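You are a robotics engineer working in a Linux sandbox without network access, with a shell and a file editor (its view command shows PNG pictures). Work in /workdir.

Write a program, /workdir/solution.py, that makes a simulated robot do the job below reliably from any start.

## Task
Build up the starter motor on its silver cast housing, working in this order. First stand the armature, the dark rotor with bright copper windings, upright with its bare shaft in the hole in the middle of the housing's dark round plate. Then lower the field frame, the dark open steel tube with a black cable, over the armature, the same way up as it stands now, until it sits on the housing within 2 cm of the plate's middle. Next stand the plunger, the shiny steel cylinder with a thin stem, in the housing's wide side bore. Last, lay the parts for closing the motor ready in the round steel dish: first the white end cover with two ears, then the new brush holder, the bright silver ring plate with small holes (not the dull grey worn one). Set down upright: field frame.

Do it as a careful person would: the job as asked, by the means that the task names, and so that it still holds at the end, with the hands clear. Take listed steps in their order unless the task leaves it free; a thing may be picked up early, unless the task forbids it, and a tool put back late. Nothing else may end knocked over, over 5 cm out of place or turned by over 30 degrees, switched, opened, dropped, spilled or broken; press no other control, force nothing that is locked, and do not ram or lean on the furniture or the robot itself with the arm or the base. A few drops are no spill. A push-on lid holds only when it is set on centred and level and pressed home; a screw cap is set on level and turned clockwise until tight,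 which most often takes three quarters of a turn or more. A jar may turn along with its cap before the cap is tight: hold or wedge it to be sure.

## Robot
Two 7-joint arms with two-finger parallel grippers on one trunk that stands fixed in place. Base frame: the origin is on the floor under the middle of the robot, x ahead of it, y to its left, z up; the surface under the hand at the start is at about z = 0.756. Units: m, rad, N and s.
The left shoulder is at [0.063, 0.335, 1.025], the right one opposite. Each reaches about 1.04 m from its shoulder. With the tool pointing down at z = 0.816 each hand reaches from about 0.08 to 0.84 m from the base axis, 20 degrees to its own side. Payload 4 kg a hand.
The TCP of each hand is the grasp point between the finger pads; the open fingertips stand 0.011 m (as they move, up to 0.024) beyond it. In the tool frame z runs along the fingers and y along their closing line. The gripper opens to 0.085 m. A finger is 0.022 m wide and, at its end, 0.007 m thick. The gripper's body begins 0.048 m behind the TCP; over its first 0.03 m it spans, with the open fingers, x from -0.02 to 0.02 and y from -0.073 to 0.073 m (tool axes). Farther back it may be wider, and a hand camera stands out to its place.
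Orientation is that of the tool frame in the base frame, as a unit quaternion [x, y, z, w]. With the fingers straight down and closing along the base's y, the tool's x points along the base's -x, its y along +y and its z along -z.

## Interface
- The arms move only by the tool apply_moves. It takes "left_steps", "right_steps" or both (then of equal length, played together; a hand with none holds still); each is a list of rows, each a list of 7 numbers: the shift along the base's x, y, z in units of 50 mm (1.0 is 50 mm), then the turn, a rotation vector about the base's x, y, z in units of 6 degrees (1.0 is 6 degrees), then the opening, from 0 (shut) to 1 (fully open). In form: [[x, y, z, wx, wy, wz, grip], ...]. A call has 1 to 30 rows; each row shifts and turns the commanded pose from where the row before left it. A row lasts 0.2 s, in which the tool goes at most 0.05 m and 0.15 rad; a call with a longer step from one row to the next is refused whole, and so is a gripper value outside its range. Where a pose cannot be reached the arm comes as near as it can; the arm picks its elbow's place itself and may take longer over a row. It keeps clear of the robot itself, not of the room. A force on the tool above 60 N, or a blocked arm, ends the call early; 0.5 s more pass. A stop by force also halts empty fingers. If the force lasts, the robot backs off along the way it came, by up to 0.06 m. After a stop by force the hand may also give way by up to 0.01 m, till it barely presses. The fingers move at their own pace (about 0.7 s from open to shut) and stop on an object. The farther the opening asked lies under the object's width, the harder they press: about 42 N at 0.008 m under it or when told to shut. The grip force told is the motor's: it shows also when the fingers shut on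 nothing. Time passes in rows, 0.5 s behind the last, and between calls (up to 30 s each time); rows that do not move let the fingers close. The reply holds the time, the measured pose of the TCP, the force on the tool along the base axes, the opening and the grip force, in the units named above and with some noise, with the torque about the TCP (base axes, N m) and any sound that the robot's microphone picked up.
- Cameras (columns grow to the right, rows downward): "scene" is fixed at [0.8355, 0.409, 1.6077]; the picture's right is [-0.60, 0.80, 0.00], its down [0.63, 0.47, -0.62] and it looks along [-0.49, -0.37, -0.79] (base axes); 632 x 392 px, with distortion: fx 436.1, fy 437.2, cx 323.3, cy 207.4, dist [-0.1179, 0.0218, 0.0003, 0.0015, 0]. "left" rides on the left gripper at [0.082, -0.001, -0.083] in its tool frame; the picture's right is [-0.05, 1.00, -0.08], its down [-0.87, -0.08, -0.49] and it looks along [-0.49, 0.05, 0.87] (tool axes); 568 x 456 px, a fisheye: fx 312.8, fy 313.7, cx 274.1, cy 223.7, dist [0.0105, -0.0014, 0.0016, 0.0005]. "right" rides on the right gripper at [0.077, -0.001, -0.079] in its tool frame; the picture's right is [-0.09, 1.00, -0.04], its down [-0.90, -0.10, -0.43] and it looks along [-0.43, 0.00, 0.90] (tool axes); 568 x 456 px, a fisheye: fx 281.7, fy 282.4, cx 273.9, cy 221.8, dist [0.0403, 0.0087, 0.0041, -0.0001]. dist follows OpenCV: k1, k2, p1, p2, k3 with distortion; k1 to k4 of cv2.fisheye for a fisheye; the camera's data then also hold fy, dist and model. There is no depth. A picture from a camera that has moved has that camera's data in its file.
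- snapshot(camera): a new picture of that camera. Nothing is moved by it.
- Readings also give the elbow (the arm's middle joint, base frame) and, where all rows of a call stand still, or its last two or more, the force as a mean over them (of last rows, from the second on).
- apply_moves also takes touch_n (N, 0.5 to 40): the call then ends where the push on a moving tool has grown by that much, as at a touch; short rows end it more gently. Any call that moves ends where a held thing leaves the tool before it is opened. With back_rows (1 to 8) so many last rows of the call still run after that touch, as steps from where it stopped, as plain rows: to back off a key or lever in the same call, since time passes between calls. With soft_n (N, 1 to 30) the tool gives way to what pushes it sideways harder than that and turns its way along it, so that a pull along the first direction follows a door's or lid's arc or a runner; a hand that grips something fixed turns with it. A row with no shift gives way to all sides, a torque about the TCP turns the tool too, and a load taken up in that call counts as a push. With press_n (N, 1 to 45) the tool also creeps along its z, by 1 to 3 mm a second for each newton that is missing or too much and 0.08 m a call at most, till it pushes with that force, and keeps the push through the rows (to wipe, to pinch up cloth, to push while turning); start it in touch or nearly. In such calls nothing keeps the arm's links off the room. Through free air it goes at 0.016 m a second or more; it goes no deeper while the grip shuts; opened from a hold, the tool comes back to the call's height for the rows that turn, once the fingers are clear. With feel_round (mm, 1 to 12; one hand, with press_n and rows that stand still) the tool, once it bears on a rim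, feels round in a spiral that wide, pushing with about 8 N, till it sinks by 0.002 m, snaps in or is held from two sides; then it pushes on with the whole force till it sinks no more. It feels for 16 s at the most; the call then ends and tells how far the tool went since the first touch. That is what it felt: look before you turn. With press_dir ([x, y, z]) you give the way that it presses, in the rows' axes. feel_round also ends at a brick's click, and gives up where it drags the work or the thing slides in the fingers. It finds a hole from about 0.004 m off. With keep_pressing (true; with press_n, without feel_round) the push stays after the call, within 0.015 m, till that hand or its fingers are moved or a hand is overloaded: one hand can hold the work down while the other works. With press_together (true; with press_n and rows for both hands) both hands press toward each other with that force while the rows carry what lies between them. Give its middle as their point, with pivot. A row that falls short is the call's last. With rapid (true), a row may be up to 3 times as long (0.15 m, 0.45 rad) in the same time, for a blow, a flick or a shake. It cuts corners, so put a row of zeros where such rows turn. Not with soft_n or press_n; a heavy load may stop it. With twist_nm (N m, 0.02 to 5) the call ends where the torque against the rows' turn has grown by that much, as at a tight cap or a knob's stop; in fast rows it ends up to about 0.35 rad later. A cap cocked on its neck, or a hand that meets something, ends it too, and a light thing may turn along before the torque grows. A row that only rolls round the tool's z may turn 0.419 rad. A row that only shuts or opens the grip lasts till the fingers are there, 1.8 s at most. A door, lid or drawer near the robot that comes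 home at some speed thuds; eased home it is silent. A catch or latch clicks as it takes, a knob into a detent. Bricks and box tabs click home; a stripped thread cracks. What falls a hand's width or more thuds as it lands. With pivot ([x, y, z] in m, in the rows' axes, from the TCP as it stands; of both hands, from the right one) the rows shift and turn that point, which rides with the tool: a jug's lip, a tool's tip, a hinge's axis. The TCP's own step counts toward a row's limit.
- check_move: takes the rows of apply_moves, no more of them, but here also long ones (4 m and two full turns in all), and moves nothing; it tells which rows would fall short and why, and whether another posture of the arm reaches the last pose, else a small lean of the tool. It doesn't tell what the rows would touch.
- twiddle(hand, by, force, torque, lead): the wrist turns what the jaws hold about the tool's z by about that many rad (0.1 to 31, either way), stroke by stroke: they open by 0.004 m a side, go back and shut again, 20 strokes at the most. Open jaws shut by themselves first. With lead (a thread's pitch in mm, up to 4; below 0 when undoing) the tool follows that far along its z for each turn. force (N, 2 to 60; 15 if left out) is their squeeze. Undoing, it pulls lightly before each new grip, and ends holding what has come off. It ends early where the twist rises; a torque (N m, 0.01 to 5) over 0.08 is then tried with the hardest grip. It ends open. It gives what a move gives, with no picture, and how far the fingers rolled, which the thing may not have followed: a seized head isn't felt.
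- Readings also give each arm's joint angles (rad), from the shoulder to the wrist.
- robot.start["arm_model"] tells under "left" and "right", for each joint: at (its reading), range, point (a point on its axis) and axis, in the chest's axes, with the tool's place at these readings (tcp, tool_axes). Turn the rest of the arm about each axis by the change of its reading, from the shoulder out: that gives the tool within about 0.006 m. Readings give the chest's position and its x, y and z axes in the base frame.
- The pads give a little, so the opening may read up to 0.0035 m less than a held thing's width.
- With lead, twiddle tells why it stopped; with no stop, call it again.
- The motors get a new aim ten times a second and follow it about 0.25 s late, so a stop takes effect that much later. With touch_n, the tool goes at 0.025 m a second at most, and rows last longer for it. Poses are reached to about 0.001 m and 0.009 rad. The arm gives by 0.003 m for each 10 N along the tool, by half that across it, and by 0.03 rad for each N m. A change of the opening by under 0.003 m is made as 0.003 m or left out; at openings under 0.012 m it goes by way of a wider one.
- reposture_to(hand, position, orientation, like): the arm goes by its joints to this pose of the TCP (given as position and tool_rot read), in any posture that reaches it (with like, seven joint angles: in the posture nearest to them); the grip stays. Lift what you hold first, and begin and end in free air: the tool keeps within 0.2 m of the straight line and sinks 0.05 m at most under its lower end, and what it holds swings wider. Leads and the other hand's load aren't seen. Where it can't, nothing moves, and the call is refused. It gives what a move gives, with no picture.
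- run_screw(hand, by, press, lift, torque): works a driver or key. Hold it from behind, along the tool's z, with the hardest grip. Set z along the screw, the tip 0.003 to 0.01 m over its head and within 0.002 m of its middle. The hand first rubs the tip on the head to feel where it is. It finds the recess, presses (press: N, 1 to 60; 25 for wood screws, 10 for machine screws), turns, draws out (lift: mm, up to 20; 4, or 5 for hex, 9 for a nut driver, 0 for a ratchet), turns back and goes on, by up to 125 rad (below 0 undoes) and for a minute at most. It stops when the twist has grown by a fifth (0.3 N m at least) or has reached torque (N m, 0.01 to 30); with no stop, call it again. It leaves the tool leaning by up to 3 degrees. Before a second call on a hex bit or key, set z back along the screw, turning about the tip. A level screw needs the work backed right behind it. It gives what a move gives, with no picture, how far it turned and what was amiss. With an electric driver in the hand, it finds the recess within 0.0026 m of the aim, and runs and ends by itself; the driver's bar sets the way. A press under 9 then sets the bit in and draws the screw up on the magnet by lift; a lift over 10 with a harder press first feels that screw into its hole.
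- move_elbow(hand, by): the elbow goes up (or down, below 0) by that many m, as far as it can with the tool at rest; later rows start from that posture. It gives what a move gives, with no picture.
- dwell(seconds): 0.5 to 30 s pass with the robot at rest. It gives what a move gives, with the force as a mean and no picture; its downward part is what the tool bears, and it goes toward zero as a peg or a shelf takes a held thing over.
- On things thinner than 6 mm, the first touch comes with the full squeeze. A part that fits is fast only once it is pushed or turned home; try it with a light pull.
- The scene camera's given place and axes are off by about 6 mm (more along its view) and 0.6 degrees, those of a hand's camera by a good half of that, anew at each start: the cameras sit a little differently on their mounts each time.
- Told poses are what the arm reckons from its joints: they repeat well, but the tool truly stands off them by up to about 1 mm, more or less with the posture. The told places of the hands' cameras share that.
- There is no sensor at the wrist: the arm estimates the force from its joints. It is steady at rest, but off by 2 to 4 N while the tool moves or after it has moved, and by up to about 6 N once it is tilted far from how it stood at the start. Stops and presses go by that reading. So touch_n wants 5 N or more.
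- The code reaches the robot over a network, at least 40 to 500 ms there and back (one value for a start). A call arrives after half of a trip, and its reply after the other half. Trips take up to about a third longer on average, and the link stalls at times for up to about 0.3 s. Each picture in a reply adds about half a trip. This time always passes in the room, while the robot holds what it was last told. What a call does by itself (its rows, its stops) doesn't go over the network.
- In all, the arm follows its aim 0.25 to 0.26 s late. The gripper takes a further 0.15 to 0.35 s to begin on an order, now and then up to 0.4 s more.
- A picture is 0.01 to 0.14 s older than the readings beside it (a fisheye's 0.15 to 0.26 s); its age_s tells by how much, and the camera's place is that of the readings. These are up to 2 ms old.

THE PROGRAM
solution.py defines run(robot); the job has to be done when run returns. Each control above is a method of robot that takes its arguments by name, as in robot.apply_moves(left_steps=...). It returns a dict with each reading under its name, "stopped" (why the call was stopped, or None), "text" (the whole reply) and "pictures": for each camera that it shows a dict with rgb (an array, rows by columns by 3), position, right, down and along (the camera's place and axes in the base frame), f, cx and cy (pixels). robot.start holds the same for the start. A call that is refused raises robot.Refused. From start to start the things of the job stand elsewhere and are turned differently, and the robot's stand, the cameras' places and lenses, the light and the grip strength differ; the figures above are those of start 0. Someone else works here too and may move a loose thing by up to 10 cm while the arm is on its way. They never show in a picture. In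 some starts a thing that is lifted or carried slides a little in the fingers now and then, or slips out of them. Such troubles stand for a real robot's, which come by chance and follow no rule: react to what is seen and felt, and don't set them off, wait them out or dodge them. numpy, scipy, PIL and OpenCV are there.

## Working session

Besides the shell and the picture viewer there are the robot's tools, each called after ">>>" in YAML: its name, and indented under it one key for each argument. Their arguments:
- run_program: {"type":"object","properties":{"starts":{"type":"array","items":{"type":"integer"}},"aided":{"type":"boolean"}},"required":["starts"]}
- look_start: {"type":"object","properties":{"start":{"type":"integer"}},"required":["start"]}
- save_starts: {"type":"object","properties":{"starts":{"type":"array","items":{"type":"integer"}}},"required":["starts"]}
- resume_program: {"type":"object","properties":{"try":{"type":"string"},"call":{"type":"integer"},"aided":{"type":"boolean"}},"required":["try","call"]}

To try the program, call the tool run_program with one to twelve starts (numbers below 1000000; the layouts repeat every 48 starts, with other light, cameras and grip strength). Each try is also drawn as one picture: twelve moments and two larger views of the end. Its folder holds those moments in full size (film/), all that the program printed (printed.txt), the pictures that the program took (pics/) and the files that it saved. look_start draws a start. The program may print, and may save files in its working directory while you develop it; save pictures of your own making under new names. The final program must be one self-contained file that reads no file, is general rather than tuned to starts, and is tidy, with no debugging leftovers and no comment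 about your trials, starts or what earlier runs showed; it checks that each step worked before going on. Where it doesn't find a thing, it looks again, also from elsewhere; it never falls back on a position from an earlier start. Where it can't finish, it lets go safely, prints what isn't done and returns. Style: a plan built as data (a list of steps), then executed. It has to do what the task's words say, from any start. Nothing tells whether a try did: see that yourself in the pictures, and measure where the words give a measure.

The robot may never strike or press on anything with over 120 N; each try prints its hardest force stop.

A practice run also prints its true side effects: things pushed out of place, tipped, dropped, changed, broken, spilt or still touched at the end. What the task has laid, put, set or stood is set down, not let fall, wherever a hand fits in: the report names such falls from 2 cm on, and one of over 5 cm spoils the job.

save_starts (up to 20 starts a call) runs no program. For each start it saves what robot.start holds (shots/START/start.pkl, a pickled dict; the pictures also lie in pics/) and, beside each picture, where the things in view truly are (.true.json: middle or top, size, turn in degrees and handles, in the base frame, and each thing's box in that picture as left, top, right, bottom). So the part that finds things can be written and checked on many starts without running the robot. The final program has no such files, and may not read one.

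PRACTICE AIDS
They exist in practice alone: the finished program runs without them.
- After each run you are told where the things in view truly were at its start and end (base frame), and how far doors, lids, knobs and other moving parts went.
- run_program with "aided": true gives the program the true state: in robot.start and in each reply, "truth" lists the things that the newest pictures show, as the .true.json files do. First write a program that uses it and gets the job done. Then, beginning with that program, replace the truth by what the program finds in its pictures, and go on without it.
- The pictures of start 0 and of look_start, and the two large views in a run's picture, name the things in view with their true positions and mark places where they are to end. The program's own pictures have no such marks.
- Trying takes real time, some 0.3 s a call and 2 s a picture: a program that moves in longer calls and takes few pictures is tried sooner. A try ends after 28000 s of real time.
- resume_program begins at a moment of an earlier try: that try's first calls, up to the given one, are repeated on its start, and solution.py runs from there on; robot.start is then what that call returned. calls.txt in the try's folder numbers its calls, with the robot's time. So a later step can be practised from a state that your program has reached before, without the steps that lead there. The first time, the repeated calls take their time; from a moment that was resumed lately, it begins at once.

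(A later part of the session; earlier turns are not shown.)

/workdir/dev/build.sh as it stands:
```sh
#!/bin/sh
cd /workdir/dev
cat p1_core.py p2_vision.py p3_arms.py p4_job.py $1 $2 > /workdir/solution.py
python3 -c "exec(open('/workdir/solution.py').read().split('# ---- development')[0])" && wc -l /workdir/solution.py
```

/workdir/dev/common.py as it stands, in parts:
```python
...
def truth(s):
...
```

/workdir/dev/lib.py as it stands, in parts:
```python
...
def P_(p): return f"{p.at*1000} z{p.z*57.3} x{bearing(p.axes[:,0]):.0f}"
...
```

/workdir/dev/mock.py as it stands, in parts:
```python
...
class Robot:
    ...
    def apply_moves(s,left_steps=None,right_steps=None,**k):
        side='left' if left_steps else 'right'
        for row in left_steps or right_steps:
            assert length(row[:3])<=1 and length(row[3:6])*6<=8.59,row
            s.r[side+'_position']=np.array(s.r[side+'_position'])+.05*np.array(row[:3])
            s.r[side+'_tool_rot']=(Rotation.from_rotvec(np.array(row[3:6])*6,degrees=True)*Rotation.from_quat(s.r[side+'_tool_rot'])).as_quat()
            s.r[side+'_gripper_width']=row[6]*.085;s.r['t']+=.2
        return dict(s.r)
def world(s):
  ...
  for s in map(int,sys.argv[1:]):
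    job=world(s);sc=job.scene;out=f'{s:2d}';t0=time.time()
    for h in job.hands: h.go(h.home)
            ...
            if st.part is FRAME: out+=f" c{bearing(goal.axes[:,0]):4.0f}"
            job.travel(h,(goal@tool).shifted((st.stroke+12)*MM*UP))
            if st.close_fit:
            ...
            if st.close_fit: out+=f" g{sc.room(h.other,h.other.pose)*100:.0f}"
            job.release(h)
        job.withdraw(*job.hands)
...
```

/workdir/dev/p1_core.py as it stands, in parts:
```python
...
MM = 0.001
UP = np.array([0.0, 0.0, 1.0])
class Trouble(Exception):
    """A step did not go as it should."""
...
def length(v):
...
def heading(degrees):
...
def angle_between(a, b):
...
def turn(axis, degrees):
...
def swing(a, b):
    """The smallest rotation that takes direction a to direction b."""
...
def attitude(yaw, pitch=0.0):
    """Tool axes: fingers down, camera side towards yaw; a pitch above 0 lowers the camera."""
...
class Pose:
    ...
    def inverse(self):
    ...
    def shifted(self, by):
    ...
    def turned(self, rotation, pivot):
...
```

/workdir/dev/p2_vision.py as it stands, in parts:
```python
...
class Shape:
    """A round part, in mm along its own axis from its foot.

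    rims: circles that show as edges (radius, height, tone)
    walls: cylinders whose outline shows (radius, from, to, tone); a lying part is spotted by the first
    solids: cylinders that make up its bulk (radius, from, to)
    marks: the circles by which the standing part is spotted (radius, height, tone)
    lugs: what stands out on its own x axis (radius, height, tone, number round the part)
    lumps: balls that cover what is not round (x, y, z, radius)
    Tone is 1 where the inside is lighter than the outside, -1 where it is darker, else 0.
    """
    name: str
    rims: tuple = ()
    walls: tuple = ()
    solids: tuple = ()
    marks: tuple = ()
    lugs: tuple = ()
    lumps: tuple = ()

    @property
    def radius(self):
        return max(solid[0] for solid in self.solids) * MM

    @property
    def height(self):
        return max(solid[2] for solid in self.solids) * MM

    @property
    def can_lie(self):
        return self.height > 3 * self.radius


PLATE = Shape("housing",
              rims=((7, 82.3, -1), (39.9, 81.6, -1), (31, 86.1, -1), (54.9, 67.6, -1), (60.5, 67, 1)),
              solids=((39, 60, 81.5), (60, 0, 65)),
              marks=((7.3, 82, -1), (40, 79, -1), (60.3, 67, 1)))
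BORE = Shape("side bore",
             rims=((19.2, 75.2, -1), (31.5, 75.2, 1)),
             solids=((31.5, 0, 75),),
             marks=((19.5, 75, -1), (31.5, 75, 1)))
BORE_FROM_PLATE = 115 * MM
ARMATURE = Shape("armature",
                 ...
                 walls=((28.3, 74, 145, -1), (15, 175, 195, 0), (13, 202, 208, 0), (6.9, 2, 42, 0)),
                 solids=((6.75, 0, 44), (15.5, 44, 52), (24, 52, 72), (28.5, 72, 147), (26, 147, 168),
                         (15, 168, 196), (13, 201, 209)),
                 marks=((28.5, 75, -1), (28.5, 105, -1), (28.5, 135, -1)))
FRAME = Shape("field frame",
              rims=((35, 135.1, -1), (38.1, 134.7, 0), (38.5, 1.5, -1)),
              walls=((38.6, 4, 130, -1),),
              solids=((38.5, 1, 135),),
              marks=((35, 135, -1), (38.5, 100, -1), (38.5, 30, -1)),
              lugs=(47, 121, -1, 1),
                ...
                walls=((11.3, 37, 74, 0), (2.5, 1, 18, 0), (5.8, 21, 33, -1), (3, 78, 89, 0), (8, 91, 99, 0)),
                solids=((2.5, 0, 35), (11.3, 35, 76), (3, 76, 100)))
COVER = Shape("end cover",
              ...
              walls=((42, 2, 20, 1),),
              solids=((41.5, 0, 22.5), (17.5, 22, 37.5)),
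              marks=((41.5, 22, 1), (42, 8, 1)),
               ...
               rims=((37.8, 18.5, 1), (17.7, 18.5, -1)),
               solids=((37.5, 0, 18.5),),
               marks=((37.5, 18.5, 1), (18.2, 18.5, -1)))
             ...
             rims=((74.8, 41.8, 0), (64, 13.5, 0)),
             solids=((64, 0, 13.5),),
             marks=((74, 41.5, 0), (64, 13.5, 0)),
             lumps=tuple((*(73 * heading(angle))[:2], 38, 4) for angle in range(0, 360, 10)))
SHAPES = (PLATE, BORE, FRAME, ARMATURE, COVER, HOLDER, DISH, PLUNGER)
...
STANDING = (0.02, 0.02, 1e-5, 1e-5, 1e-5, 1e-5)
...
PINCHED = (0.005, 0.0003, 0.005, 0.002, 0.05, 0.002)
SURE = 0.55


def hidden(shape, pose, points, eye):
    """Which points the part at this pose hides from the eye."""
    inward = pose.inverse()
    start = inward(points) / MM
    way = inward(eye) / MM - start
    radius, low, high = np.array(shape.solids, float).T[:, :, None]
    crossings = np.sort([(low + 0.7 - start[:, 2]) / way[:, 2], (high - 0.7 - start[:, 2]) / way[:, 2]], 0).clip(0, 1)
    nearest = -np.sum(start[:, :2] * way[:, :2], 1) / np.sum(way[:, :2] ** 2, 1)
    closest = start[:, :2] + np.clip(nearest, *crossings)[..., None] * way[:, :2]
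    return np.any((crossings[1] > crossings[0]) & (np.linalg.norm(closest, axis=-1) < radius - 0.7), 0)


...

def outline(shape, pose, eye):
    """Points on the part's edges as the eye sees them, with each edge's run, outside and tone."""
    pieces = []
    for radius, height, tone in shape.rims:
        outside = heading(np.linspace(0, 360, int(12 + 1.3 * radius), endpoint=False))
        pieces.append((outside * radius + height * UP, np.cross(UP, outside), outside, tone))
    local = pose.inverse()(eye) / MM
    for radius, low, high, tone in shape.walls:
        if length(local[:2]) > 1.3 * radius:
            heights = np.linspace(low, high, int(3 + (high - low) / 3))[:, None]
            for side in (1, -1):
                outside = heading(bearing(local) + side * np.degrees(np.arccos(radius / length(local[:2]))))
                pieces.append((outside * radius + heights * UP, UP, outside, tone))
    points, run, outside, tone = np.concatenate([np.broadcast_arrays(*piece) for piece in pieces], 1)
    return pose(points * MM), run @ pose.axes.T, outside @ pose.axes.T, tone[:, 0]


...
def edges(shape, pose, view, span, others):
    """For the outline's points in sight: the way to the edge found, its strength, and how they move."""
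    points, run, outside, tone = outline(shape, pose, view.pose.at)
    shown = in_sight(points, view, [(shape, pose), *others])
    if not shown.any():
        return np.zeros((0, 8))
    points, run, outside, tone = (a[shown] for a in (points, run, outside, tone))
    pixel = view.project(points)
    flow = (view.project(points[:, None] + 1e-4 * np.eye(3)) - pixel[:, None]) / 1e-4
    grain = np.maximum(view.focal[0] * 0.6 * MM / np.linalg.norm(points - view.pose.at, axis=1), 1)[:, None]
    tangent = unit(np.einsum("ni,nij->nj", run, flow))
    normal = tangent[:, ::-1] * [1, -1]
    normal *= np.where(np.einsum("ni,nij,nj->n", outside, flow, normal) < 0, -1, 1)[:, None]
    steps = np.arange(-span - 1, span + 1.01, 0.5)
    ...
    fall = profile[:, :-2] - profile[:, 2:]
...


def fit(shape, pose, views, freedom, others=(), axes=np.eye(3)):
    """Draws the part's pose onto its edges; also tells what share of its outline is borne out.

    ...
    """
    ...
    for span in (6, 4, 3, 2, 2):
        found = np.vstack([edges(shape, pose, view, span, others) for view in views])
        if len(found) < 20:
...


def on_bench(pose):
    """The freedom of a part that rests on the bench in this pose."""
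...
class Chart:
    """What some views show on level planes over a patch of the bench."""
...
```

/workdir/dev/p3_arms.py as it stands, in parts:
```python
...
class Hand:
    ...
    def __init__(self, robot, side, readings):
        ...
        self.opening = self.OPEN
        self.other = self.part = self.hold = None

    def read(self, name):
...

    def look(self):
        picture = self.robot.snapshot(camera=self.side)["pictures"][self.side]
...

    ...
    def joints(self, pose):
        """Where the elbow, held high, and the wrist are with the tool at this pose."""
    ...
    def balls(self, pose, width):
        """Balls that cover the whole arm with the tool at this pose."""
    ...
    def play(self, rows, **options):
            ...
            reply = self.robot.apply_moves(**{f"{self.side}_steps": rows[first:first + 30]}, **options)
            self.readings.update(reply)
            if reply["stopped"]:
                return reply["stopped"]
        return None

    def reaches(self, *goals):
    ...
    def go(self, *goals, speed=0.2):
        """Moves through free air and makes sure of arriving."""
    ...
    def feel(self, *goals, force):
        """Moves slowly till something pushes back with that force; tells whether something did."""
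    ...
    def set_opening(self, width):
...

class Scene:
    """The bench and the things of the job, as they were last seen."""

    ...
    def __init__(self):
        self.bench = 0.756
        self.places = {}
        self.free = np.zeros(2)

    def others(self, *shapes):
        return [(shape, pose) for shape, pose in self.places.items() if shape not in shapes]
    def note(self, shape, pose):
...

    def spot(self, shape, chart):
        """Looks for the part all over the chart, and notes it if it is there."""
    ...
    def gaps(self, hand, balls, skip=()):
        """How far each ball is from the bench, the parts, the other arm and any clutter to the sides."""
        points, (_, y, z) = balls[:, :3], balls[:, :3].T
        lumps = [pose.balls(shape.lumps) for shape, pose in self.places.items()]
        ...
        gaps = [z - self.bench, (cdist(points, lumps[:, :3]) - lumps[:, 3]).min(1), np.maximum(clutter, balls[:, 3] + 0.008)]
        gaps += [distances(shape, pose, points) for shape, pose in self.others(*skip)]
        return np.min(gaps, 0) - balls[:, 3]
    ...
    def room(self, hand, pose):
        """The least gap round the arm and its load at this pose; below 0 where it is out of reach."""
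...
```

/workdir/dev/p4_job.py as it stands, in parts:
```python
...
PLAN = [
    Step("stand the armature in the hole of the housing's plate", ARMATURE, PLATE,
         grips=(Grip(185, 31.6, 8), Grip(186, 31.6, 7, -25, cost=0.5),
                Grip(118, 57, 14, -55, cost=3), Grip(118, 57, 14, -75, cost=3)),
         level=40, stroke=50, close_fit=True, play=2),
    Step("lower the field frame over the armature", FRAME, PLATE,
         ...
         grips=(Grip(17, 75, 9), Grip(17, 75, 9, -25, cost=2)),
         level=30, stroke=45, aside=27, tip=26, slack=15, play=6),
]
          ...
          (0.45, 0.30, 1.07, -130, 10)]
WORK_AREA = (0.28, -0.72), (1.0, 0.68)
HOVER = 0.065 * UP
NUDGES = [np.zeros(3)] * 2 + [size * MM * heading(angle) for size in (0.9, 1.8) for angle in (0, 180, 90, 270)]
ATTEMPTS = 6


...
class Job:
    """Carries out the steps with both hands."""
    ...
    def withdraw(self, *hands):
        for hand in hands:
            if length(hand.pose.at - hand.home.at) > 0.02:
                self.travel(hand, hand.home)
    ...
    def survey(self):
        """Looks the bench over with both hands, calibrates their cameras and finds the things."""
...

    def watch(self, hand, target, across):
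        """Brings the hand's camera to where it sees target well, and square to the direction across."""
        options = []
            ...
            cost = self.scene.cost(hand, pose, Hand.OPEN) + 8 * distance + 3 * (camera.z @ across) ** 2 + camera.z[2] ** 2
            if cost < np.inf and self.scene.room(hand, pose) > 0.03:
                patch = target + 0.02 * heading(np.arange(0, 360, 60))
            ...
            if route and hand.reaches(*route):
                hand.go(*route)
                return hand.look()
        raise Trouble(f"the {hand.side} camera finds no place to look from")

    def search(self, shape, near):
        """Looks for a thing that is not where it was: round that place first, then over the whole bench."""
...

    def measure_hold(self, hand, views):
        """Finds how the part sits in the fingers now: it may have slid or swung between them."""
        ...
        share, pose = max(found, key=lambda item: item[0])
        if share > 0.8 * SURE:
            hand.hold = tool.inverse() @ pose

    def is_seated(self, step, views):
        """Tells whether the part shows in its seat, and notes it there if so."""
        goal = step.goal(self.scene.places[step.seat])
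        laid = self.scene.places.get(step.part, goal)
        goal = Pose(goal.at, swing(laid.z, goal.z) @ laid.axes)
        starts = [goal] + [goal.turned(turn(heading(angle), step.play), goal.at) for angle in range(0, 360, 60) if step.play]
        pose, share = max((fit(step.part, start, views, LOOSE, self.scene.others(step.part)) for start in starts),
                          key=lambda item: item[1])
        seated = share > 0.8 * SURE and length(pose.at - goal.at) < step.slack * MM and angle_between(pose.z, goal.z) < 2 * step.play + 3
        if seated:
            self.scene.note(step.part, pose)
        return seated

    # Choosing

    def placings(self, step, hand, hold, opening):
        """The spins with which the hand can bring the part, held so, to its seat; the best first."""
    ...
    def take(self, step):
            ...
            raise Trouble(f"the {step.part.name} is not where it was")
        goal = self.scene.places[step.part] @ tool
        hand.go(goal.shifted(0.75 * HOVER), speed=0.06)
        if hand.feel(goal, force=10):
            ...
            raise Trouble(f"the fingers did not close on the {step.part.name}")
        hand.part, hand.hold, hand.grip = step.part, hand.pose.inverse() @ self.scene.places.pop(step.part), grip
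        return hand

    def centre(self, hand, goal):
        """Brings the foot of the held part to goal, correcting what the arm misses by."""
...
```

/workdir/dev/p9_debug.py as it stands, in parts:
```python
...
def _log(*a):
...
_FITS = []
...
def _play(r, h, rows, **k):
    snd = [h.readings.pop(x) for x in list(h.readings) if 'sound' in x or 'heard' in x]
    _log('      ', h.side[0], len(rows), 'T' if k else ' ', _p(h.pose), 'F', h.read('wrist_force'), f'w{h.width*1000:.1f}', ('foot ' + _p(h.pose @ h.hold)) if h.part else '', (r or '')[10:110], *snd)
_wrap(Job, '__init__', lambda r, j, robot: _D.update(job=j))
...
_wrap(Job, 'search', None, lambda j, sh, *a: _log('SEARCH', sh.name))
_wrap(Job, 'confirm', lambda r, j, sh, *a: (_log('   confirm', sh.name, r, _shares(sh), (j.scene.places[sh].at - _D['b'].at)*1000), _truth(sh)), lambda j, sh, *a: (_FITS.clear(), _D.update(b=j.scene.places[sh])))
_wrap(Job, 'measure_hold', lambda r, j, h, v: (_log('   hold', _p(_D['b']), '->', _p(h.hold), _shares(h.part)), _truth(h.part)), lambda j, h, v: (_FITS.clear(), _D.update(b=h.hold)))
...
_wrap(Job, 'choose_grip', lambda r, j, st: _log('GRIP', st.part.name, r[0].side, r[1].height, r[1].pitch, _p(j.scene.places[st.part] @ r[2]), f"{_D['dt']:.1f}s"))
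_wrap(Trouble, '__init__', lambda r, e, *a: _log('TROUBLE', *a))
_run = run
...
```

```bash
cd /workdir/dev; cat > ed.py <<'E'
def sub(f,*pairs):
    s=open('/workdir/dev/'+f).read()
    for a,b in zip(pairs[::2],pairs[1::2]):
        if isinstance(a,tuple):
            assert s.count(a[0])==1,(s.count(a[0]),a[0]);i=s.index(a[0]);j=s.index(a[1],i) if a[1] else len(s);s=s[:i]+b+s[j:]
        else:
            assert s.count(a)==1,(s.count(a),a);s=s.replace(a,b)
    open('/workdir/dev/'+f,'w').write(s)
E
python3 - <<'E'
from ed import sub
sub('p2_vision.py',
'make up its bulk (radius, from, to)','make up its bulk (radius, from, to, radius of the hollow)',
'solids=((39, 60, 81.5), (60, 0, 65))','solids=((39, 60, 81.5, 0), (60, 0, 65, 0))',
'solids=((31.5, 0, 75),)','solids=((31.5, 0, 75, 19.2),)',
'''solids=((6.75, 0, 44), (15.5, 44, 52), (24, 52, 72), (28.5, 72, 147), (26, 147, 168),
                         (15, 168, 196), (13, 201, 209))''','''solids=((6.75, 0, 44, 0), (15.5, 44, 52, 0), (24, 52, 72, 0), (28.5, 72, 147, 0),
                         (26, 147, 168, 0), (15, 168, 196, 0), (13, 201, 209, 0))''',
'''rims=((35, 135.1, -1), (38.1, 134.7, 0), (38.5, 1.5, -1))''','''rims=((35, 135.1, -1), (38.1, 134.7, 0), (38.5, 1.5, -1), (30.5, 28, 1))''',
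'solids=((38.5, 1, 135),)','solids=((38.5, 1, 135, 35), (36, 28, 90, 30.5))',
'solids=((2.5, 0, 35), (11.3, 35, 76), (3, 76, 100))','solids=((2.5, 0, 35, 0), (11.3, 35, 76, 0), (3, 76, 100, 0))',
'solids=((41.5, 0, 22.5), (17.5, 22, 37.5))','solids=((41.5, 0, 22.5, 0), (17.5, 22, 37.5, 0))',
'solids=((37.5, 0, 18.5),)','solids=((37.5, 0, 18.5, 0),)',
'''solids=((64, 0, 13.5),),
             marks=((74, 41.5, 0), (64, 13.5, 0)),
             lumps=tuple((*(73 * heading(angle))[:2], 38, 4) for angle in range(0, 360, 10)))''','''solids=((64, 0, 13.5, 0), (75, 25, 41.8, 70)),
             marks=((74, 41.5, 0), (64, 13.5, 0)))''',
('    radius, low, high = np.array(shape.solids, float)','def outline'),'''    radius, low, high, hollow = (np.array(shape.solids) + [-0.7, 0.7, -0.7, 0.7]).T[:, :, None]
    crossings = np.sort([(low - start[:, 2]) / way[:, 2], (high - start[:, 2]) / way[:, 2]], 0).clip(0, 1)
    nearest = np.clip(-np.sum(start[:, :2] * way[:, :2], 1) / np.sum(way[:, :2] ** 2, 1), *crossings)
    off_axis = np.linalg.norm(start[:, :2] + np.array([*crossings, nearest])[..., None] * way[:, :2], axis=-1)
    return np.any((crossings[1] > crossings[0]) & (off_axis.min(0) < radius) & (off_axis.max(0) > hollow), 0)


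def distances(shape, pose, points):
    """How far the points are from the bulk of the part at this pose."""
    x, y, z = pose.inverse()(points).T
    radius, low, high, hollow = np.array(shape.solids).T[:, :, None] * MM
    return np.hypot(np.hypot(x, y) - np.hypot(x, y).clip(hollow, radius), z - z.clip(low, high)).min(0)


''')
sub('p3_arms.py',
'        self.other = self.part = self.hold = None\n','''        self.other = None  # the other hand
        self.part = None  # the shape that it holds
        self.grip = None  # how it took that part
        self.hold = None  # that part's pose in the tool frame
        self.claims = []  # tool poses that the other hand has to leave room for
''',
('        points, (_, y, z) = balls','        gaps += [dist'),'''        points, (x, y, z), other = balls[:, :3], balls[:, :3].T, hand.other
        lumps = np.vstack([pose.balls(shape.lumps) for shape, pose in self.places.items()]
                          + [other.balls(pose, other.width) + [0, 0, 0, 0.02] for pose in (other.pose, *other.claims)])
        clutter = np.max([np.minimum(y - self.free[0], self.free[1] - y), WORK_AREA[0][0] - x,
                          z - self.bench - self.CLUTTER_HEIGHT, balls[:, 3] + 0.008], 0)
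        gaps = [z - self.bench, (cdist(points, lumps[:, :3]) - lumps[:, 3]).min(1), clutter]
''',
'''class Scene:
''','''WORK_AREA = (0.28, -0.72), (1.0, 0.68)


class Scene:
''',
'''        self.places = {}
        self.free = np.zeros(2)
''','''        self.places = {}
        self.missed = {}  # where the things that have gone missing were before
        self.free = np.zeros(2)  # the stretch of y that the job takes up; clutter may stand beyond it
''',
'''    def spot(self''','''    def forget(self, *shapes):
        self.missed.update({shape: self.places.pop(shape) for shape in shapes if shape in self.places})

    def spot(self''')
sub('p4_job.py',
'WORK_AREA = (0.28, -0.72), (1.0, 0.68)\n','',
'level=30, stroke=45, aside=27, tip=26, slack=15, play=6','level=36, stroke=45, aside=28, tip=31, slack=15, play=6',
'''                hand.go(*route)
                return hand.look()
        raise Trouble(f"the {hand.side} camera finds no place to look from")
''','''                hand.go(*route)
                return
''',
('    def search(self','    def measure_hold'),'''    def search(self, shape):
        """Looks for a missing thing: round the place where it was first, then all over the bench."""
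        near = self.scene.missed[shape].at[:2] if shape in self.scene.missed else np.mean(WORK_AREA, 0)
        free, views = [hand for hand in self.hands if not hand.part], []
        for target in sorted([near, *product((0.45, 0.72), (-0.4, 0.0, 0.4))], key=lambda spot: length(spot - near)):
            hand = min(free, key=lambda h: length(h.shoulder[:2] - target))
            if hand.other in free:
                self.withdraw(hand.other)
            for angle in (0, 60, 120):
                self.watch(hand, np.append(target, self.scene.bench + 0.1), heading(angle), floor=0.27)
                views.append(hand.look())
            if self.scene.spot(shape, Chart(views, *WORK_AREA)):
                return
        raise Trouble(f"the {shape.name} is nowhere to be seen")

    def confirm(self, shape, views, load=()):
        """Makes sure that the thing is still where it was noted, and notes its place more exactly."""
        before = self.scene.places[shape]
        pose, share = fit(shape, before, views, on_bench(before), [*self.scene.others(shape), *load])
        if share < LIKELY:
            self.scene.forget(*((PLATE, BORE) if shape in (PLATE, BORE) else (shape,)))
            raise Trouble(f"the {shape.name} is not where it was")
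        self.scene.note(shape, pose)

''',
'''    def watch(self, hand, target, across):
        """Brings the hand's camera to where it sees target well, and square to the direction across."""''',
'''    def watch(self, hand, target, across, floor=0.0):
        """Brings the camera, if it can, to where it sees target well and square to the direction across.

        The tool stays at least floor above the bench.
        """''',
'if cost < np.inf and self.scene.room(hand, pose) > 0.03:','if cost < np.inf and pose.at[2] > self.scene.bench + floor and self.scene.room(hand, pose) > 0.025:',
'if share > 0.8 * SURE:','if share > LIKELY:',
('    def is_seated','    # Choosing'),'''    def is_seated(self, step, views):
        """Tells whether the part shows in its seat, and notes it there if it does."""
        goal, last = step.goal(self.scene.places[step.seat]), self.scene.missed[step.part]
        goal = Pose(goal.at, swing(last.z, goal.z) @ last.axes)
        starts = [goal] + [goal.turned(turn(heading(angle), step.play), goal.at) for angle in range(0, 360, 60)]
        found = [fit(step.part, start, views, SEATED, self.scene.others(step.part)) for start in starts]
        pose, share = max(found, key=lambda item: item[1])
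        seated = share > LIKELY and length(pose.at - goal.at) < step.slack * MM
        if seated:
            self.scene.note(step.part, pose)
        return seated

''',
('    def centre(self',None),'''    def centre(self, hand, goal, tolerance):
        """Brings the foot of the held part to goal, correcting what the arm misses by."""
        hand.go(goal @ hand.hold.inverse(), speed=0.04)
        for _ in range(5):
            miss = (goal.at - (hand.pose @ hand.hold).at) * [1, 1, 0]
            if length(miss) < tolerance:
                break
            hand.go(hand.pose.shifted(miss), speed=0.02)

    def sight(self, step, hand):
        """Measures anew where the seat is and how the part is held."""
        views = [hand.look()] + ([hand.other.look()] if step.close_fit else [])
        load = [(hand.part, hand.pose @ hand.hold)]
        self.confirm(step.seat, views, load)
        seat = self.scene.places[step.seat]
        for view in views:
            seen, share = fit(step.seat, seat, [view], STANDING, self.scene.others(step.seat) + load)
            if share > SURE:
                view.pose = view.pose.shifted(seat.at - seen.at)
        self.measure_hold(hand, views)

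    def line_up(self, step, hand, spin, offset):
        """Brings the held part to offset from its goal, by sight; gives that goal."""
        for _ in range(3):
            self.sight(step, hand)
            goal, part = step.goal(self.scene.places[step.seat], spin), hand.pose @ hand.hold
            self.centre(hand, goal.shifted(offset), 0.35 * MM if step.close_fit else MM)
            if angle_between(part.z, goal.z) < 2:
                break
        return goal

    def bring(self, step, hand):
        """Carries the held part to above its seat; gives the spin that it has there."""
        for _, spin in self.placings(step, hand, hand.hold, hand.grip.opening):
            tool = step.goal(self.scene.places[step.seat], spin) @ hand.hold.inverse()
            route = self.scene.route(hand, tool.shifted((step.stroke + 12) * MM * UP))
            if route and hand.reaches(*route, tool):
                hand.go(*route, speed=0.12)
                hand.claims = [tool, tool.shifted(HOVER)]
                return spin
        raise Trouble(f"the {step.part.name} cannot be brought to the {step.seat.name}")

    def put(self, step, hand):
        spin, height = self.bring(step, hand), step.stroke * MM
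        if step.close_fit:
            self.watch(hand.other, (hand.pose @ hand.hold).at, np.cross(UP, hand.pose.axes[:, 1]))
        for tries, nudge in enumerate(NUDGES):
            goal = self.line_up(step, hand, spin, nudge + height * UP)
            touched = hand.feel(hand.pose.shifted(-(height + 0.008) * UP), force=6)
            height = (hand.pose @ hand.hold).at[2] - goal.at[2]
            if touched and height < (2.5 if step.close_fit and tries < 4 else step.slack) * MM:
                return
            height += 4 * MM
            hand.go(hand.pose.shifted(4 * MM * UP), speed=0.02)
        raise Trouble(f"the {step.part.name} does not go down into its seat")

    def release(self, hand):
        """Opens the fingers and lifts them clear."""
        if hand.part:
            self.scene.missed[hand.part] = hand.pose @ hand.hold
        opening, hand.part, hand.grip, hand.claims = hand.grip.opening, None, None, []
        hand.set_opening(max(opening, hand.width + 0.02))
        hand.go(hand.pose.shifted(HOVER), speed=0.06)

    def attempt(self, step):
        for shape in (*HOUSING, step.seat, step.part):
            if shape not in self.scene.places and not any(hand.part is shape for hand in self.hands):
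                self.search(shape)
        self.withdraw(*(hand for hand in self.hands if not hand.part))
        hand = next((hand for hand in self.hands if hand.part), None) or self.take(step)
        self.put(step, hand)
        self.release(hand)

    def carry_out(self, step):
        for _ in range(ATTEMPTS):
            try:
                self.attempt(step)
            except Trouble as trouble:
                print(f"{step.words}: {trouble}")
                for hand in self.hands:
                    if hand.grip and not hand.holds:
                        self.release(hand)
            if step.part in self.scene.missed and step.seat in self.scene.places and not any(h.part for h in self.hands):
                if self.is_seated(step, [hand.look() for hand in self.hands if not hand.at_home]):
                    return
        raise Trouble(f"it did not work in {ATTEMPTS} attempts")


def run(robot):
    job = Job(robot)
    job.survey()
    for step in PLAN:
        job.carry_out(step)
    job.withdraw(*job.hands)
''',
'if length(hand.pose.at - hand.home.at) > 0.02:','if not hand.at_home:',
'''        goal = self.scene.places[step.part] @ tool
''','''        goal, hand.grip = self.scene.places[step.part] @ tool, grip
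''',
'hand.part, hand.hold, hand.grip = step.part, hand.pose.inverse() @ self.scene.places.pop(step.part), grip','hand.part, hand.hold = step.part, hand.pose.inverse() @ self.scene.places.pop(step.part)',
'((PLATE, BORE) if shape in (PLATE, BORE) else (shape,))','(HOUSING if shape in HOUSING else [shape])')
sub('p2_vision.py','SURE = 0.55\n','SEATED = (0.0004, 0.0004, 0.002, 0.005, 0.005, 0.005)\nSURE, LIKELY = 0.55, 0.44\n',
'BORE_FROM_PLATE =','HOUSING = (PLATE, BORE)\nBORE_FROM_PLATE =',
'found = np.vstack([edges(shape, pose, view, span, others) for view in views])','found = np.array([row for view in views for row in edges(shape, pose, view, span, others)])',
'return np.zeros((0, 8))','return []')
sub('p3_arms.py','''    def look(self):''','''    @property
    def holds(self):
        return bool(self.part) and self.width > self.opening + 0.003

    @property
    def at_home(self):
        return length(self.pose.at - self.home.at) < 0.02

    def look(self):''',
'''            self.readings.update(reply)
''','''            self.readings.update(reply)
            if self.part and not self.holds:
                raise Trouble(f"the {self.part.name} has slipped from the fingers")
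''')
sub('mock.py',"st.stroke+12)*MM*UP))","st.stroke+12)*MM*UP));h.claims=[goal@tool,(goal@tool).shifted(HOVER)]",
"job.release(h)","job.release(h);sc.note(st.part,goal)",
"s.r[side+'_gripper_width']=row[6]*.085;","s.r[side+'_gripper_width']=min(row[6]*.085+.004,.085);",
"    job=world(s);sc=job.scene;out","    if 'drive housing' not in truth(s): continue\n    job=world(s);sc=job.scene;out")
sub('p9_debug.py',"_log('   confirm', sh.name, r,","_log('   confirm', sh.name,",
"_log('TROUBLE', *a)","_log('TROUBLE', *a, [round(q, 2) for _, q in _FITS[-1:]])",
"f'w{h.width*1000:.1f}',","f'w{h.width*1000:.1f} e{length(h.joints(h.pose)[0]-h.read(\"elbow\"))*100:.0f}',",
"(r or '')[10:110]","('touch' if 'as was asked' in r else r) if r else ''")
E
./build.sh p9_debug.py; cat > t9.py <<'E'
from lib import *
V=views(8,[22,23,24,25,20])
tool=Pose(np.array([552.4,-93.3,1145.2])*MM,attitude(90,-48.2))
part=V[0].places[FRAME];oth=[(s,p) for s,p in V[0].places.items() if s is not FRAME]
for a in (-5,0,5,7,10):
    p,q=fit(FRAME,part.turned(turn(tool.axes[:,1],a),tool.at),V[:2],PINCHED,oth,tool.axes);print(a,P_(p),round(q,2))
    if a==7: e=edges(Shape('x',rims=FRAME.rims[3:],solids=FRAME.solids),p,V[0],4,[]);print(len(e),np.median(e[:,0]))
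p2,q=fit(FRAME,Pose(np.array([.5527,-.0915,.8384])),V[2:4],SEATED,oth);print(P_(p2),q)
print(fit(FRAME,V[4].places[FRAME],V[4:],STANDING)[1])
E
python3 t9.py; (python3 mock.py $(seq 0 23) > /tmp/m1 &  python3 mock.py $(seq 24 47) > /tmp/m2; wait); cat /tmp/m1 /tmp/m2 | grep -E "TROUBLE|g-|g[012] |^.. \| l|[1-9]\.[0-9]"
```

```text
1183 /workdir/solution.py
-5 [ 553.  -105.4 1027.8] z[-0.1  4.9 57.1] x-75 0.4
0 [ 552.4  -82.3 1026. ] z[-0.1 -5.9 57. ] x-75 0.6
5 [ 552.4  -80.7 1026.7] z[-0.  -6.8 56.9] x-75 0.63
7 [ 552.4  -80.6 1026.9] z[-0.  -6.8 56.9] x-75 0.63
51 -0.2947576792955728
10 [ 553.1  -73.3 1029.6] z[ -0.  -10.3  56.4] x-75 0.46
[552.7 -92.1 836.8] z[ 0.2 -0.1 57.3] x0 0.6830065359477124
0.6890661650605392
25 | r  0    0/ 0 0.1>  15/ 0 0.4 w -90/70 g5 | r-48  110/48 0.7> -30/48 0.2 c   0 w -90/70 g5 | l-55  178/35 0.6> -75/55 0.1 w  30/40 g3 | l  0   10/ 0 0.5> -45/ 0 0.1 | l  0  -15/ 0 0.1> -11/31 1.0 4s
36 | r-25    0/25 0.1>  30/25 0.1 w -60/70 g7 | l-48    7/48 0.3>-105/48 1.0 c  45 w  -0/70 g5 | l-55 -177/35 0.4> -75/55 0.1 w   0/70 g5 | l  0    6/ 0 0.2>  15/ 0 0.0 | l  0  -30/ 0 0.0>   4/31 0.2 3s
```

```bash
cd /workdir/dev; ls -la; cat build.sh; wc -l p*.py; cat p1_core.py
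```

```text
total 224
drwxr-xr-x 3 agent agent  4096 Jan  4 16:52 .
drwxr-xr-x 8 agent agent  4096 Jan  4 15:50 ..
-rwxr-xr-x 1 agent agent   220 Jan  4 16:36 build.sh
-rw-r--r-- 1 agent agent   506 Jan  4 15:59 c6.pkl
-rw-r--r-- 1 agent agent   833 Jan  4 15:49 common.py
-rw-r--r-- 1 agent agent  1833 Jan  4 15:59 d6.pkl
-rw-r--r-- 1 agent agent 41399 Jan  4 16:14 d7.pkl
-rw-r--r-- 1 agent agent   379 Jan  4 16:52 ed.py
-rw-r--r-- 1 agent agent  3723 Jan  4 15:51 explore1.py
-rw-r--r-- 1 agent agent  2912 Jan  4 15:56 explore2.py
-rw-r--r-- 1 agent agent  8722 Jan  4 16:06 explore3.py
-rw-r--r-- 1 agent agent  2115 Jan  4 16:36 lib.py
-rw-r--r-- 1 agent agent  3271 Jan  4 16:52 mock.py
drwxr-xr-x 2 agent agent  4096 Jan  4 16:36 old
-rw-r--r-- 1 agent agent 10442 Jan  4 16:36 p1_core.py
-rw-r--r-- 1 agent agent 13851 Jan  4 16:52 p2_vision.py
-rw-r--r-- 1 agent agent 12887 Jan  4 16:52 p3_arms.py
-rw-r--r-- 1 agent agent 17431 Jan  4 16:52 p4_job.py
-rw-r--r-- 1 agent agent  4216 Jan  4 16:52 p9_debug.py
-rw-r--r-- 1 agent agent   678 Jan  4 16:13 sheet.py
-rw-r--r-- 1 agent agent   488 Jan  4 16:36 show.py
-rw-r--r-- 1 agent agent   869 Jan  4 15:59 t1.py
-rw-r--r-- 1 agent agent   896 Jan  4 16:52 t10.py
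-rw-r--r-- 1 agent agent  2635 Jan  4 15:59 t2.py
-rw-r--r-- 1 agent agent  1823 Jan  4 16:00 t3.py
-rw-r--r-- 1 agent agent  1654 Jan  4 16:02 t4.py
-rw-r--r-- 1 agent agent  1261 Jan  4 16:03 t5.py
-rw-r--r-- 1 agent agent   589 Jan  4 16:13 t6.py
-rw-r--r-- 1 agent agent  2464 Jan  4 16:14 t7.py
-rw-r--r-- 1 agent agent   722 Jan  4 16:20 t8.py
-rw-r--r-- 1 agent agent   595 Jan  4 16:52 t9.py
#!/bin/sh
cd /workdir/dev
cat p1_core.py p2_vision.py p3_arms.py p4_job.py $1 $2 > /workdir/solution.py
python3 -c "exec(open('/workdir/solution.py').read().split('# ---- development')[0])" && wc -l /workdir/solution.py
  242 p1_core.py
  269 p2_vision.py
  260 p3_arms.py
  355 p4_job.py
   57 p9_debug.py
 1183 total
"""Builds up the starter motor on its housing and lays the closing parts in the dish."""
from dataclasses import dataclass, field
from itertools import combinations, product

import cv2
import numpy as np
from scipy import ndimage
from scipy.linalg import block_diag
from scipy.signal import correlate
from scipy.sparse import coo_matrix
from scipy.sparse.csgraph import connected_components
from scipy.spatial.distance import cdist
from scipy.spatial.transform import Rotation

MM = 0.001
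UP = np.array([0.0, 0.0, 1.0])


class Trouble(Exception):
    """A step did not go as it should."""


# ---------------------------------------------------------------- geometry

def unit(v):
    v = np.asarray(v, float)
    return v / np.maximum(np.linalg.norm(v, axis=-1, keepdims=True), 1e-12)


def length(v):
    return float(np.linalg.norm(v))


def wrap(degrees):
    return (degrees + 180.0) % 360.0 - 180.0


def bearing(v):
    return float(np.degrees(np.arctan2(v[1], v[0])))


def heading(degrees):
    angle = np.radians(degrees)
    return np.stack([np.cos(angle), np.sin(angle), np.zeros_like(angle)], -1)


def angle_between(a, b):
    return float(np.degrees(np.arctan2(length(np.cross(a, b)), np.dot(a, b))))


def turn(axis, degrees):
    return Rotation.from_rotvec(unit(axis) * degrees, degrees=True).as_matrix()


def swing(a, b):
    """The smallest rotation that takes direction a to direction b."""
    axis = np.cross(a, b)
    if length(axis) < 1e-9:
        axis = np.cross(a, [0.6, 0.8, 0.0])
    return turn(axis, angle_between(a, b))


def attitude(yaw, pitch=0.0):
    """Tool axes: fingers down, camera side towards yaw; a pitch above 0 lowers the camera."""
    return turn(UP, yaw) @ turn([0, 1, 0], pitch) @ np.diag([1.0, -1.0, -1.0])


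@dataclass
class Pose:
    at: np.ndarray
    axes: np.ndarray = field(default_factory=lambda: np.eye(3))

    def __matmul__(self, other):
        return Pose(self.at + self.axes @ other.at, self.axes @ other.axes)

    def __call__(self, points):
        return np.asarray(points) @ self.axes.T + self.at

    @property
    def z(self):
        return self.axes[:, 2]

    def inverse(self):
        return Pose(-self.axes.T @ self.at, self.axes.T)

    def shifted(self, by):
        return Pose(self.at + by, self.axes)

    def at_height(self, z):
        return Pose(np.array([self.at[0], self.at[1], z]), self.axes)

    def along(self, distance):
        return self.at + distance * self.z

    def turned(self, rotation, pivot):
        return Pose(pivot + rotation @ (self.at - pivot), rotation @ self.axes)

    def balls(self, balls):
        """Balls (x, y, z, radius), given in mm in this frame, in m in the outer one."""
        balls = np.reshape(balls, (-1, 4)) * MM
        return np.column_stack([self(balls[:, :3]), balls[:, 3]])


def small_motion(six):
    return Pose(np.array(six[:3], float), Rotation.from_rotvec(six[3:6]).as_matrix())


# ---------------------------------------------------------------- cameras

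def sample(image, pixels):
    """An image's values at a grid of pixel positions."""
    return cv2.remap(image, pixels.astype(np.float32), None, cv2.INTER_LINEAR)


class View:
    """One picture, with the pose and the lens of its camera."""

    def __init__(self, picture, side, correction=None):
        self.side = side
        self.rgb = np.ascontiguousarray(picture["rgb"], np.uint8)
        self.tone = np.log(cv2.GaussianBlur(self.rgb.astype(np.float32), (0, 0), 0.7) + 30)
        self.clear = np.zeros(self.rgb.shape[:2], np.float32)
        self.clear[4:-4, 4:-4] = 1
        axes = np.column_stack([picture["right"], picture["down"], picture["along"]])
        self.told = Pose(np.array(picture["position"], float), Rotation.from_matrix(axes).as_matrix())
        self.pose = self.told @ correction if correction else self.told
        self.focal = np.array([picture["f"], picture.get("fy", picture["f"])])
        self.middle = np.array([picture["cx"], picture["cy"]])
        self.dist = np.array(picture.get("dist", np.zeros(5)), float)
        self.fisheye = picture.get("model") == "fisheye"
        row, column = np.indices(self.clear.shape)
        self.clear[np.hypot(column - self.middle[0], row - self.middle[1]) > self.focal[0]] = 0

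    def blank(self, corners):
        """Leave out what a convex body with these corners hides."""
        edges = np.linspace(corners[:, None], corners[None], 6).reshape(-1, 3)
        cv2.fillConvexPoly(self.clear, cv2.convexHull(self.project(edges).round().astype(np.int32)), 0)

    def blank_balls(self, balls):
        """Leave out what these balls (x, y, z, radius) hide."""
        sizes = 1.2 * self.focal[0] * balls[:, 3] / np.linalg.norm(balls[:, :3] - self.pose.at, axis=1)
        for pixel, size in zip(self.project(balls[:, :3]), sizes):
            cv2.circle(self.clear, pixel.round().astype(int).tolist(), int(size) + 3, 0, -1)

    def project(self, points):
        x, y, z = np.moveaxis((points - self.pose.at) @ self.pose.axes, -1, 0)
        k = self.dist
        if self.fisheye:
            r = np.maximum(np.hypot(x, y), 1e-9)
            t = np.minimum(np.arctan2(r, z), 1.6)
            s = t * t
            gain = t * (1 + s * (k[0] + s * (k[1] + s * (k[2] + s * k[3])))) / r
            u, v = x * gain, y * gain
        else:
            z = np.maximum(z, 0.7 * np.hypot(x, y) + 1e-9)
            x, y = x / z, y / z
            s = x * x + y * y
            gain = 1 + s * (k[0] + s * (k[1] + s * k[4]))
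            u = x * gain + 2 * k[2] * x * y + k[3] * (s + 2 * x * x)
            v = y * gain + 2 * k[3] * x * y + k[2] * (s + 2 * y * y)
        return np.stack([u, v], -1) * self.focal + self.middle

    def rays(self, pixels):
        """Directions through pixels of a hand's fisheye, in the camera's own axes."""
        uv = (pixels - self.middle) / self.focal
        bent = np.linalg.norm(uv, axis=-1, keepdims=True)
        k, t = self.dist, bent
        for _ in range(12):
            s = t * t
            t = bent / (1 + s * (k[0] + s * (k[1] + s * (k[2] + s * k[3]))))
        return np.concatenate([unit(uv) * np.sin(t), np.cos(t)], -1)


def feature_tracks(views):
    """Spots seen in three views or more: for each sighting its view, its spot and its ray."""
    sift = cv2.SIFT_create(1500, contrastThreshold=0.012, enable_precise_upscale=True)
    found = [sift.detectAndCompute(cv2.cvtColor(v.rgb, cv2.COLOR_RGB2GRAY), None) for v in views]
    rays = [v.rays(np.array([k.pt for k in keys])) for v, (keys, _) in zip(views, found)]
    first = np.cumsum([0] + [len(r) for r in rays])
    links = []
    for a, b in combinations(range(len(views)), 2):
        matches = cv2.BFMatcher().knnMatch(found[a][1], found[b][1], k=2)
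        pairs = [(m.queryIdx, m.trainIdx) for m, n in matches if m.distance < 0.75 * n.distance]
        i, j = np.array(pairs, int).reshape(-1, 2).T
        ray_a, ray_b = rays[a][i] @ views[a].told.axes.T, rays[b][j] @ views[b].told.axes.T
        base = views[b].told.at - views[a].told.at
        meet = np.abs(np.sum(unit(np.cross(base, ray_a)) * ray_b, 1)) < 0.06
        meet &= (ray_a - ray_b) @ base > 0
        links.append(np.column_stack([first[a] + i[meet], first[b] + j[meet]]))
    links = np.vstack(links)
    graph = coo_matrix((np.ones(len(links)), tuple(links.T)), shape=(first[-1], first[-1]))
    spot = connected_components(graph, directed=False)[1]
    view = np.repeat(np.arange(len(views)), np.diff(first))
    once = np.unique(spot * len(views) + view, return_index=True)[1]
    once = once[np.bincount(spot[once])[spot[once]] >= 3]
    return view[once], np.unique(spot[once], return_inverse=True)[1], np.vstack(rays)[once]


def sums(index, values, count):
    total = np.zeros((count, *values.shape[1:]))
    np.add.at(total, index, values)
    return total


def adjust_bundle(views):
    """How far each camera truly stood off its told pose (six numbers a view), and the spots seen."""
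    view, spot, ray = feature_tracks(views)
    if len(spot) < 200:
        raise Trouble("the hands' cameras show too little to be calibrated")
    count, spots, pixel = len(views), spot.max() + 1, 1 / views[0].focal[0]
    same_camera = np.array([[a.side == b.side for a in views] for b in views])
    mount_error = np.diag(np.square([0.003, 0.003, 0.008, 0.006, 0.006, 0.006]))
    arm_error = np.diag(np.square([0.0004] * 3 + [0.001] * 3))
    prior = np.linalg.inv(np.kron(same_camera, mount_error) + np.kron(np.eye(count), arm_error))
    offsets, weight = np.zeros((count, 6)), np.ones(len(spot))
    for limit in np.array([10, 6, 3, 2, 1, 1, 0.6, 0.6, 0.6, 0.6]) * pixel:
        poses = [v.told @ small_motion(six) for v, six in zip(views, offsets)]
        eye, axes = np.array([p.at for p in poses])[view], np.array([p.axes for p in poses])[view]
        sight = np.einsum("nij,nj->ni", axes, ray)
        across = (np.eye(3) - sight[:, :, None] * sight[:, None, :]) * weight[:, None, None]
        points = np.linalg.solve(sums(spot, across, spots) + 1e-12 * np.eye(3),
                                 sums(spot, across @ eye[:, :, None], spots))[:, :, 0]
        local = np.einsum("nji,nj->ni", axes, points[spot] - eye)
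        depth, seen = np.linalg.norm(local, axis=1), unit(local)
        miss = np.linalg.norm(seen - ray, axis=1)
        trust = 1 / (1 + (miss / limit) ** 2)
        weight = (trust / depth) ** 2
        gain = (trust / (0.4 * pixel))[:, None, None]
        by_shift = (np.eye(3) - seen[:, :, None] * seen[:, None, :]) / depth[:, None, None]
        by_spot = gain * (axes @ by_shift)
        by_view = -gain * np.concatenate([by_shift, np.cross(np.eye(3), seen[:, None, :])], 1)
        residue = gain * (seen - ray)[:, :, None]
        coupling = np.zeros((spots, count, 6, 3))
        coupling[spot, view] = by_view @ by_spot.mT
        coupling = coupling.reshape(spots, -1, 3)
        reduced = coupling @ np.linalg.inv(sums(spot, by_spot @ by_spot.mT, spots) + 1e-3 * np.eye(3))
        stiffness = (block_diag(*sums(view, by_view @ by_view.mT, count)) + prior
                     - np.tensordot(reduced, coupling, ([0, 2], [0, 2])))
        pull = (sums(view, by_view @ residue, count).ravel() + prior @ offsets.ravel()
                - (reduced @ sums(spot, by_spot @ residue, spots)).sum(0).ravel())
        offsets -= np.linalg.solve(stiffness, pull).reshape(count, 6)
    return offsets, points[sums(spot, miss > pixel, spots) == 0]
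```

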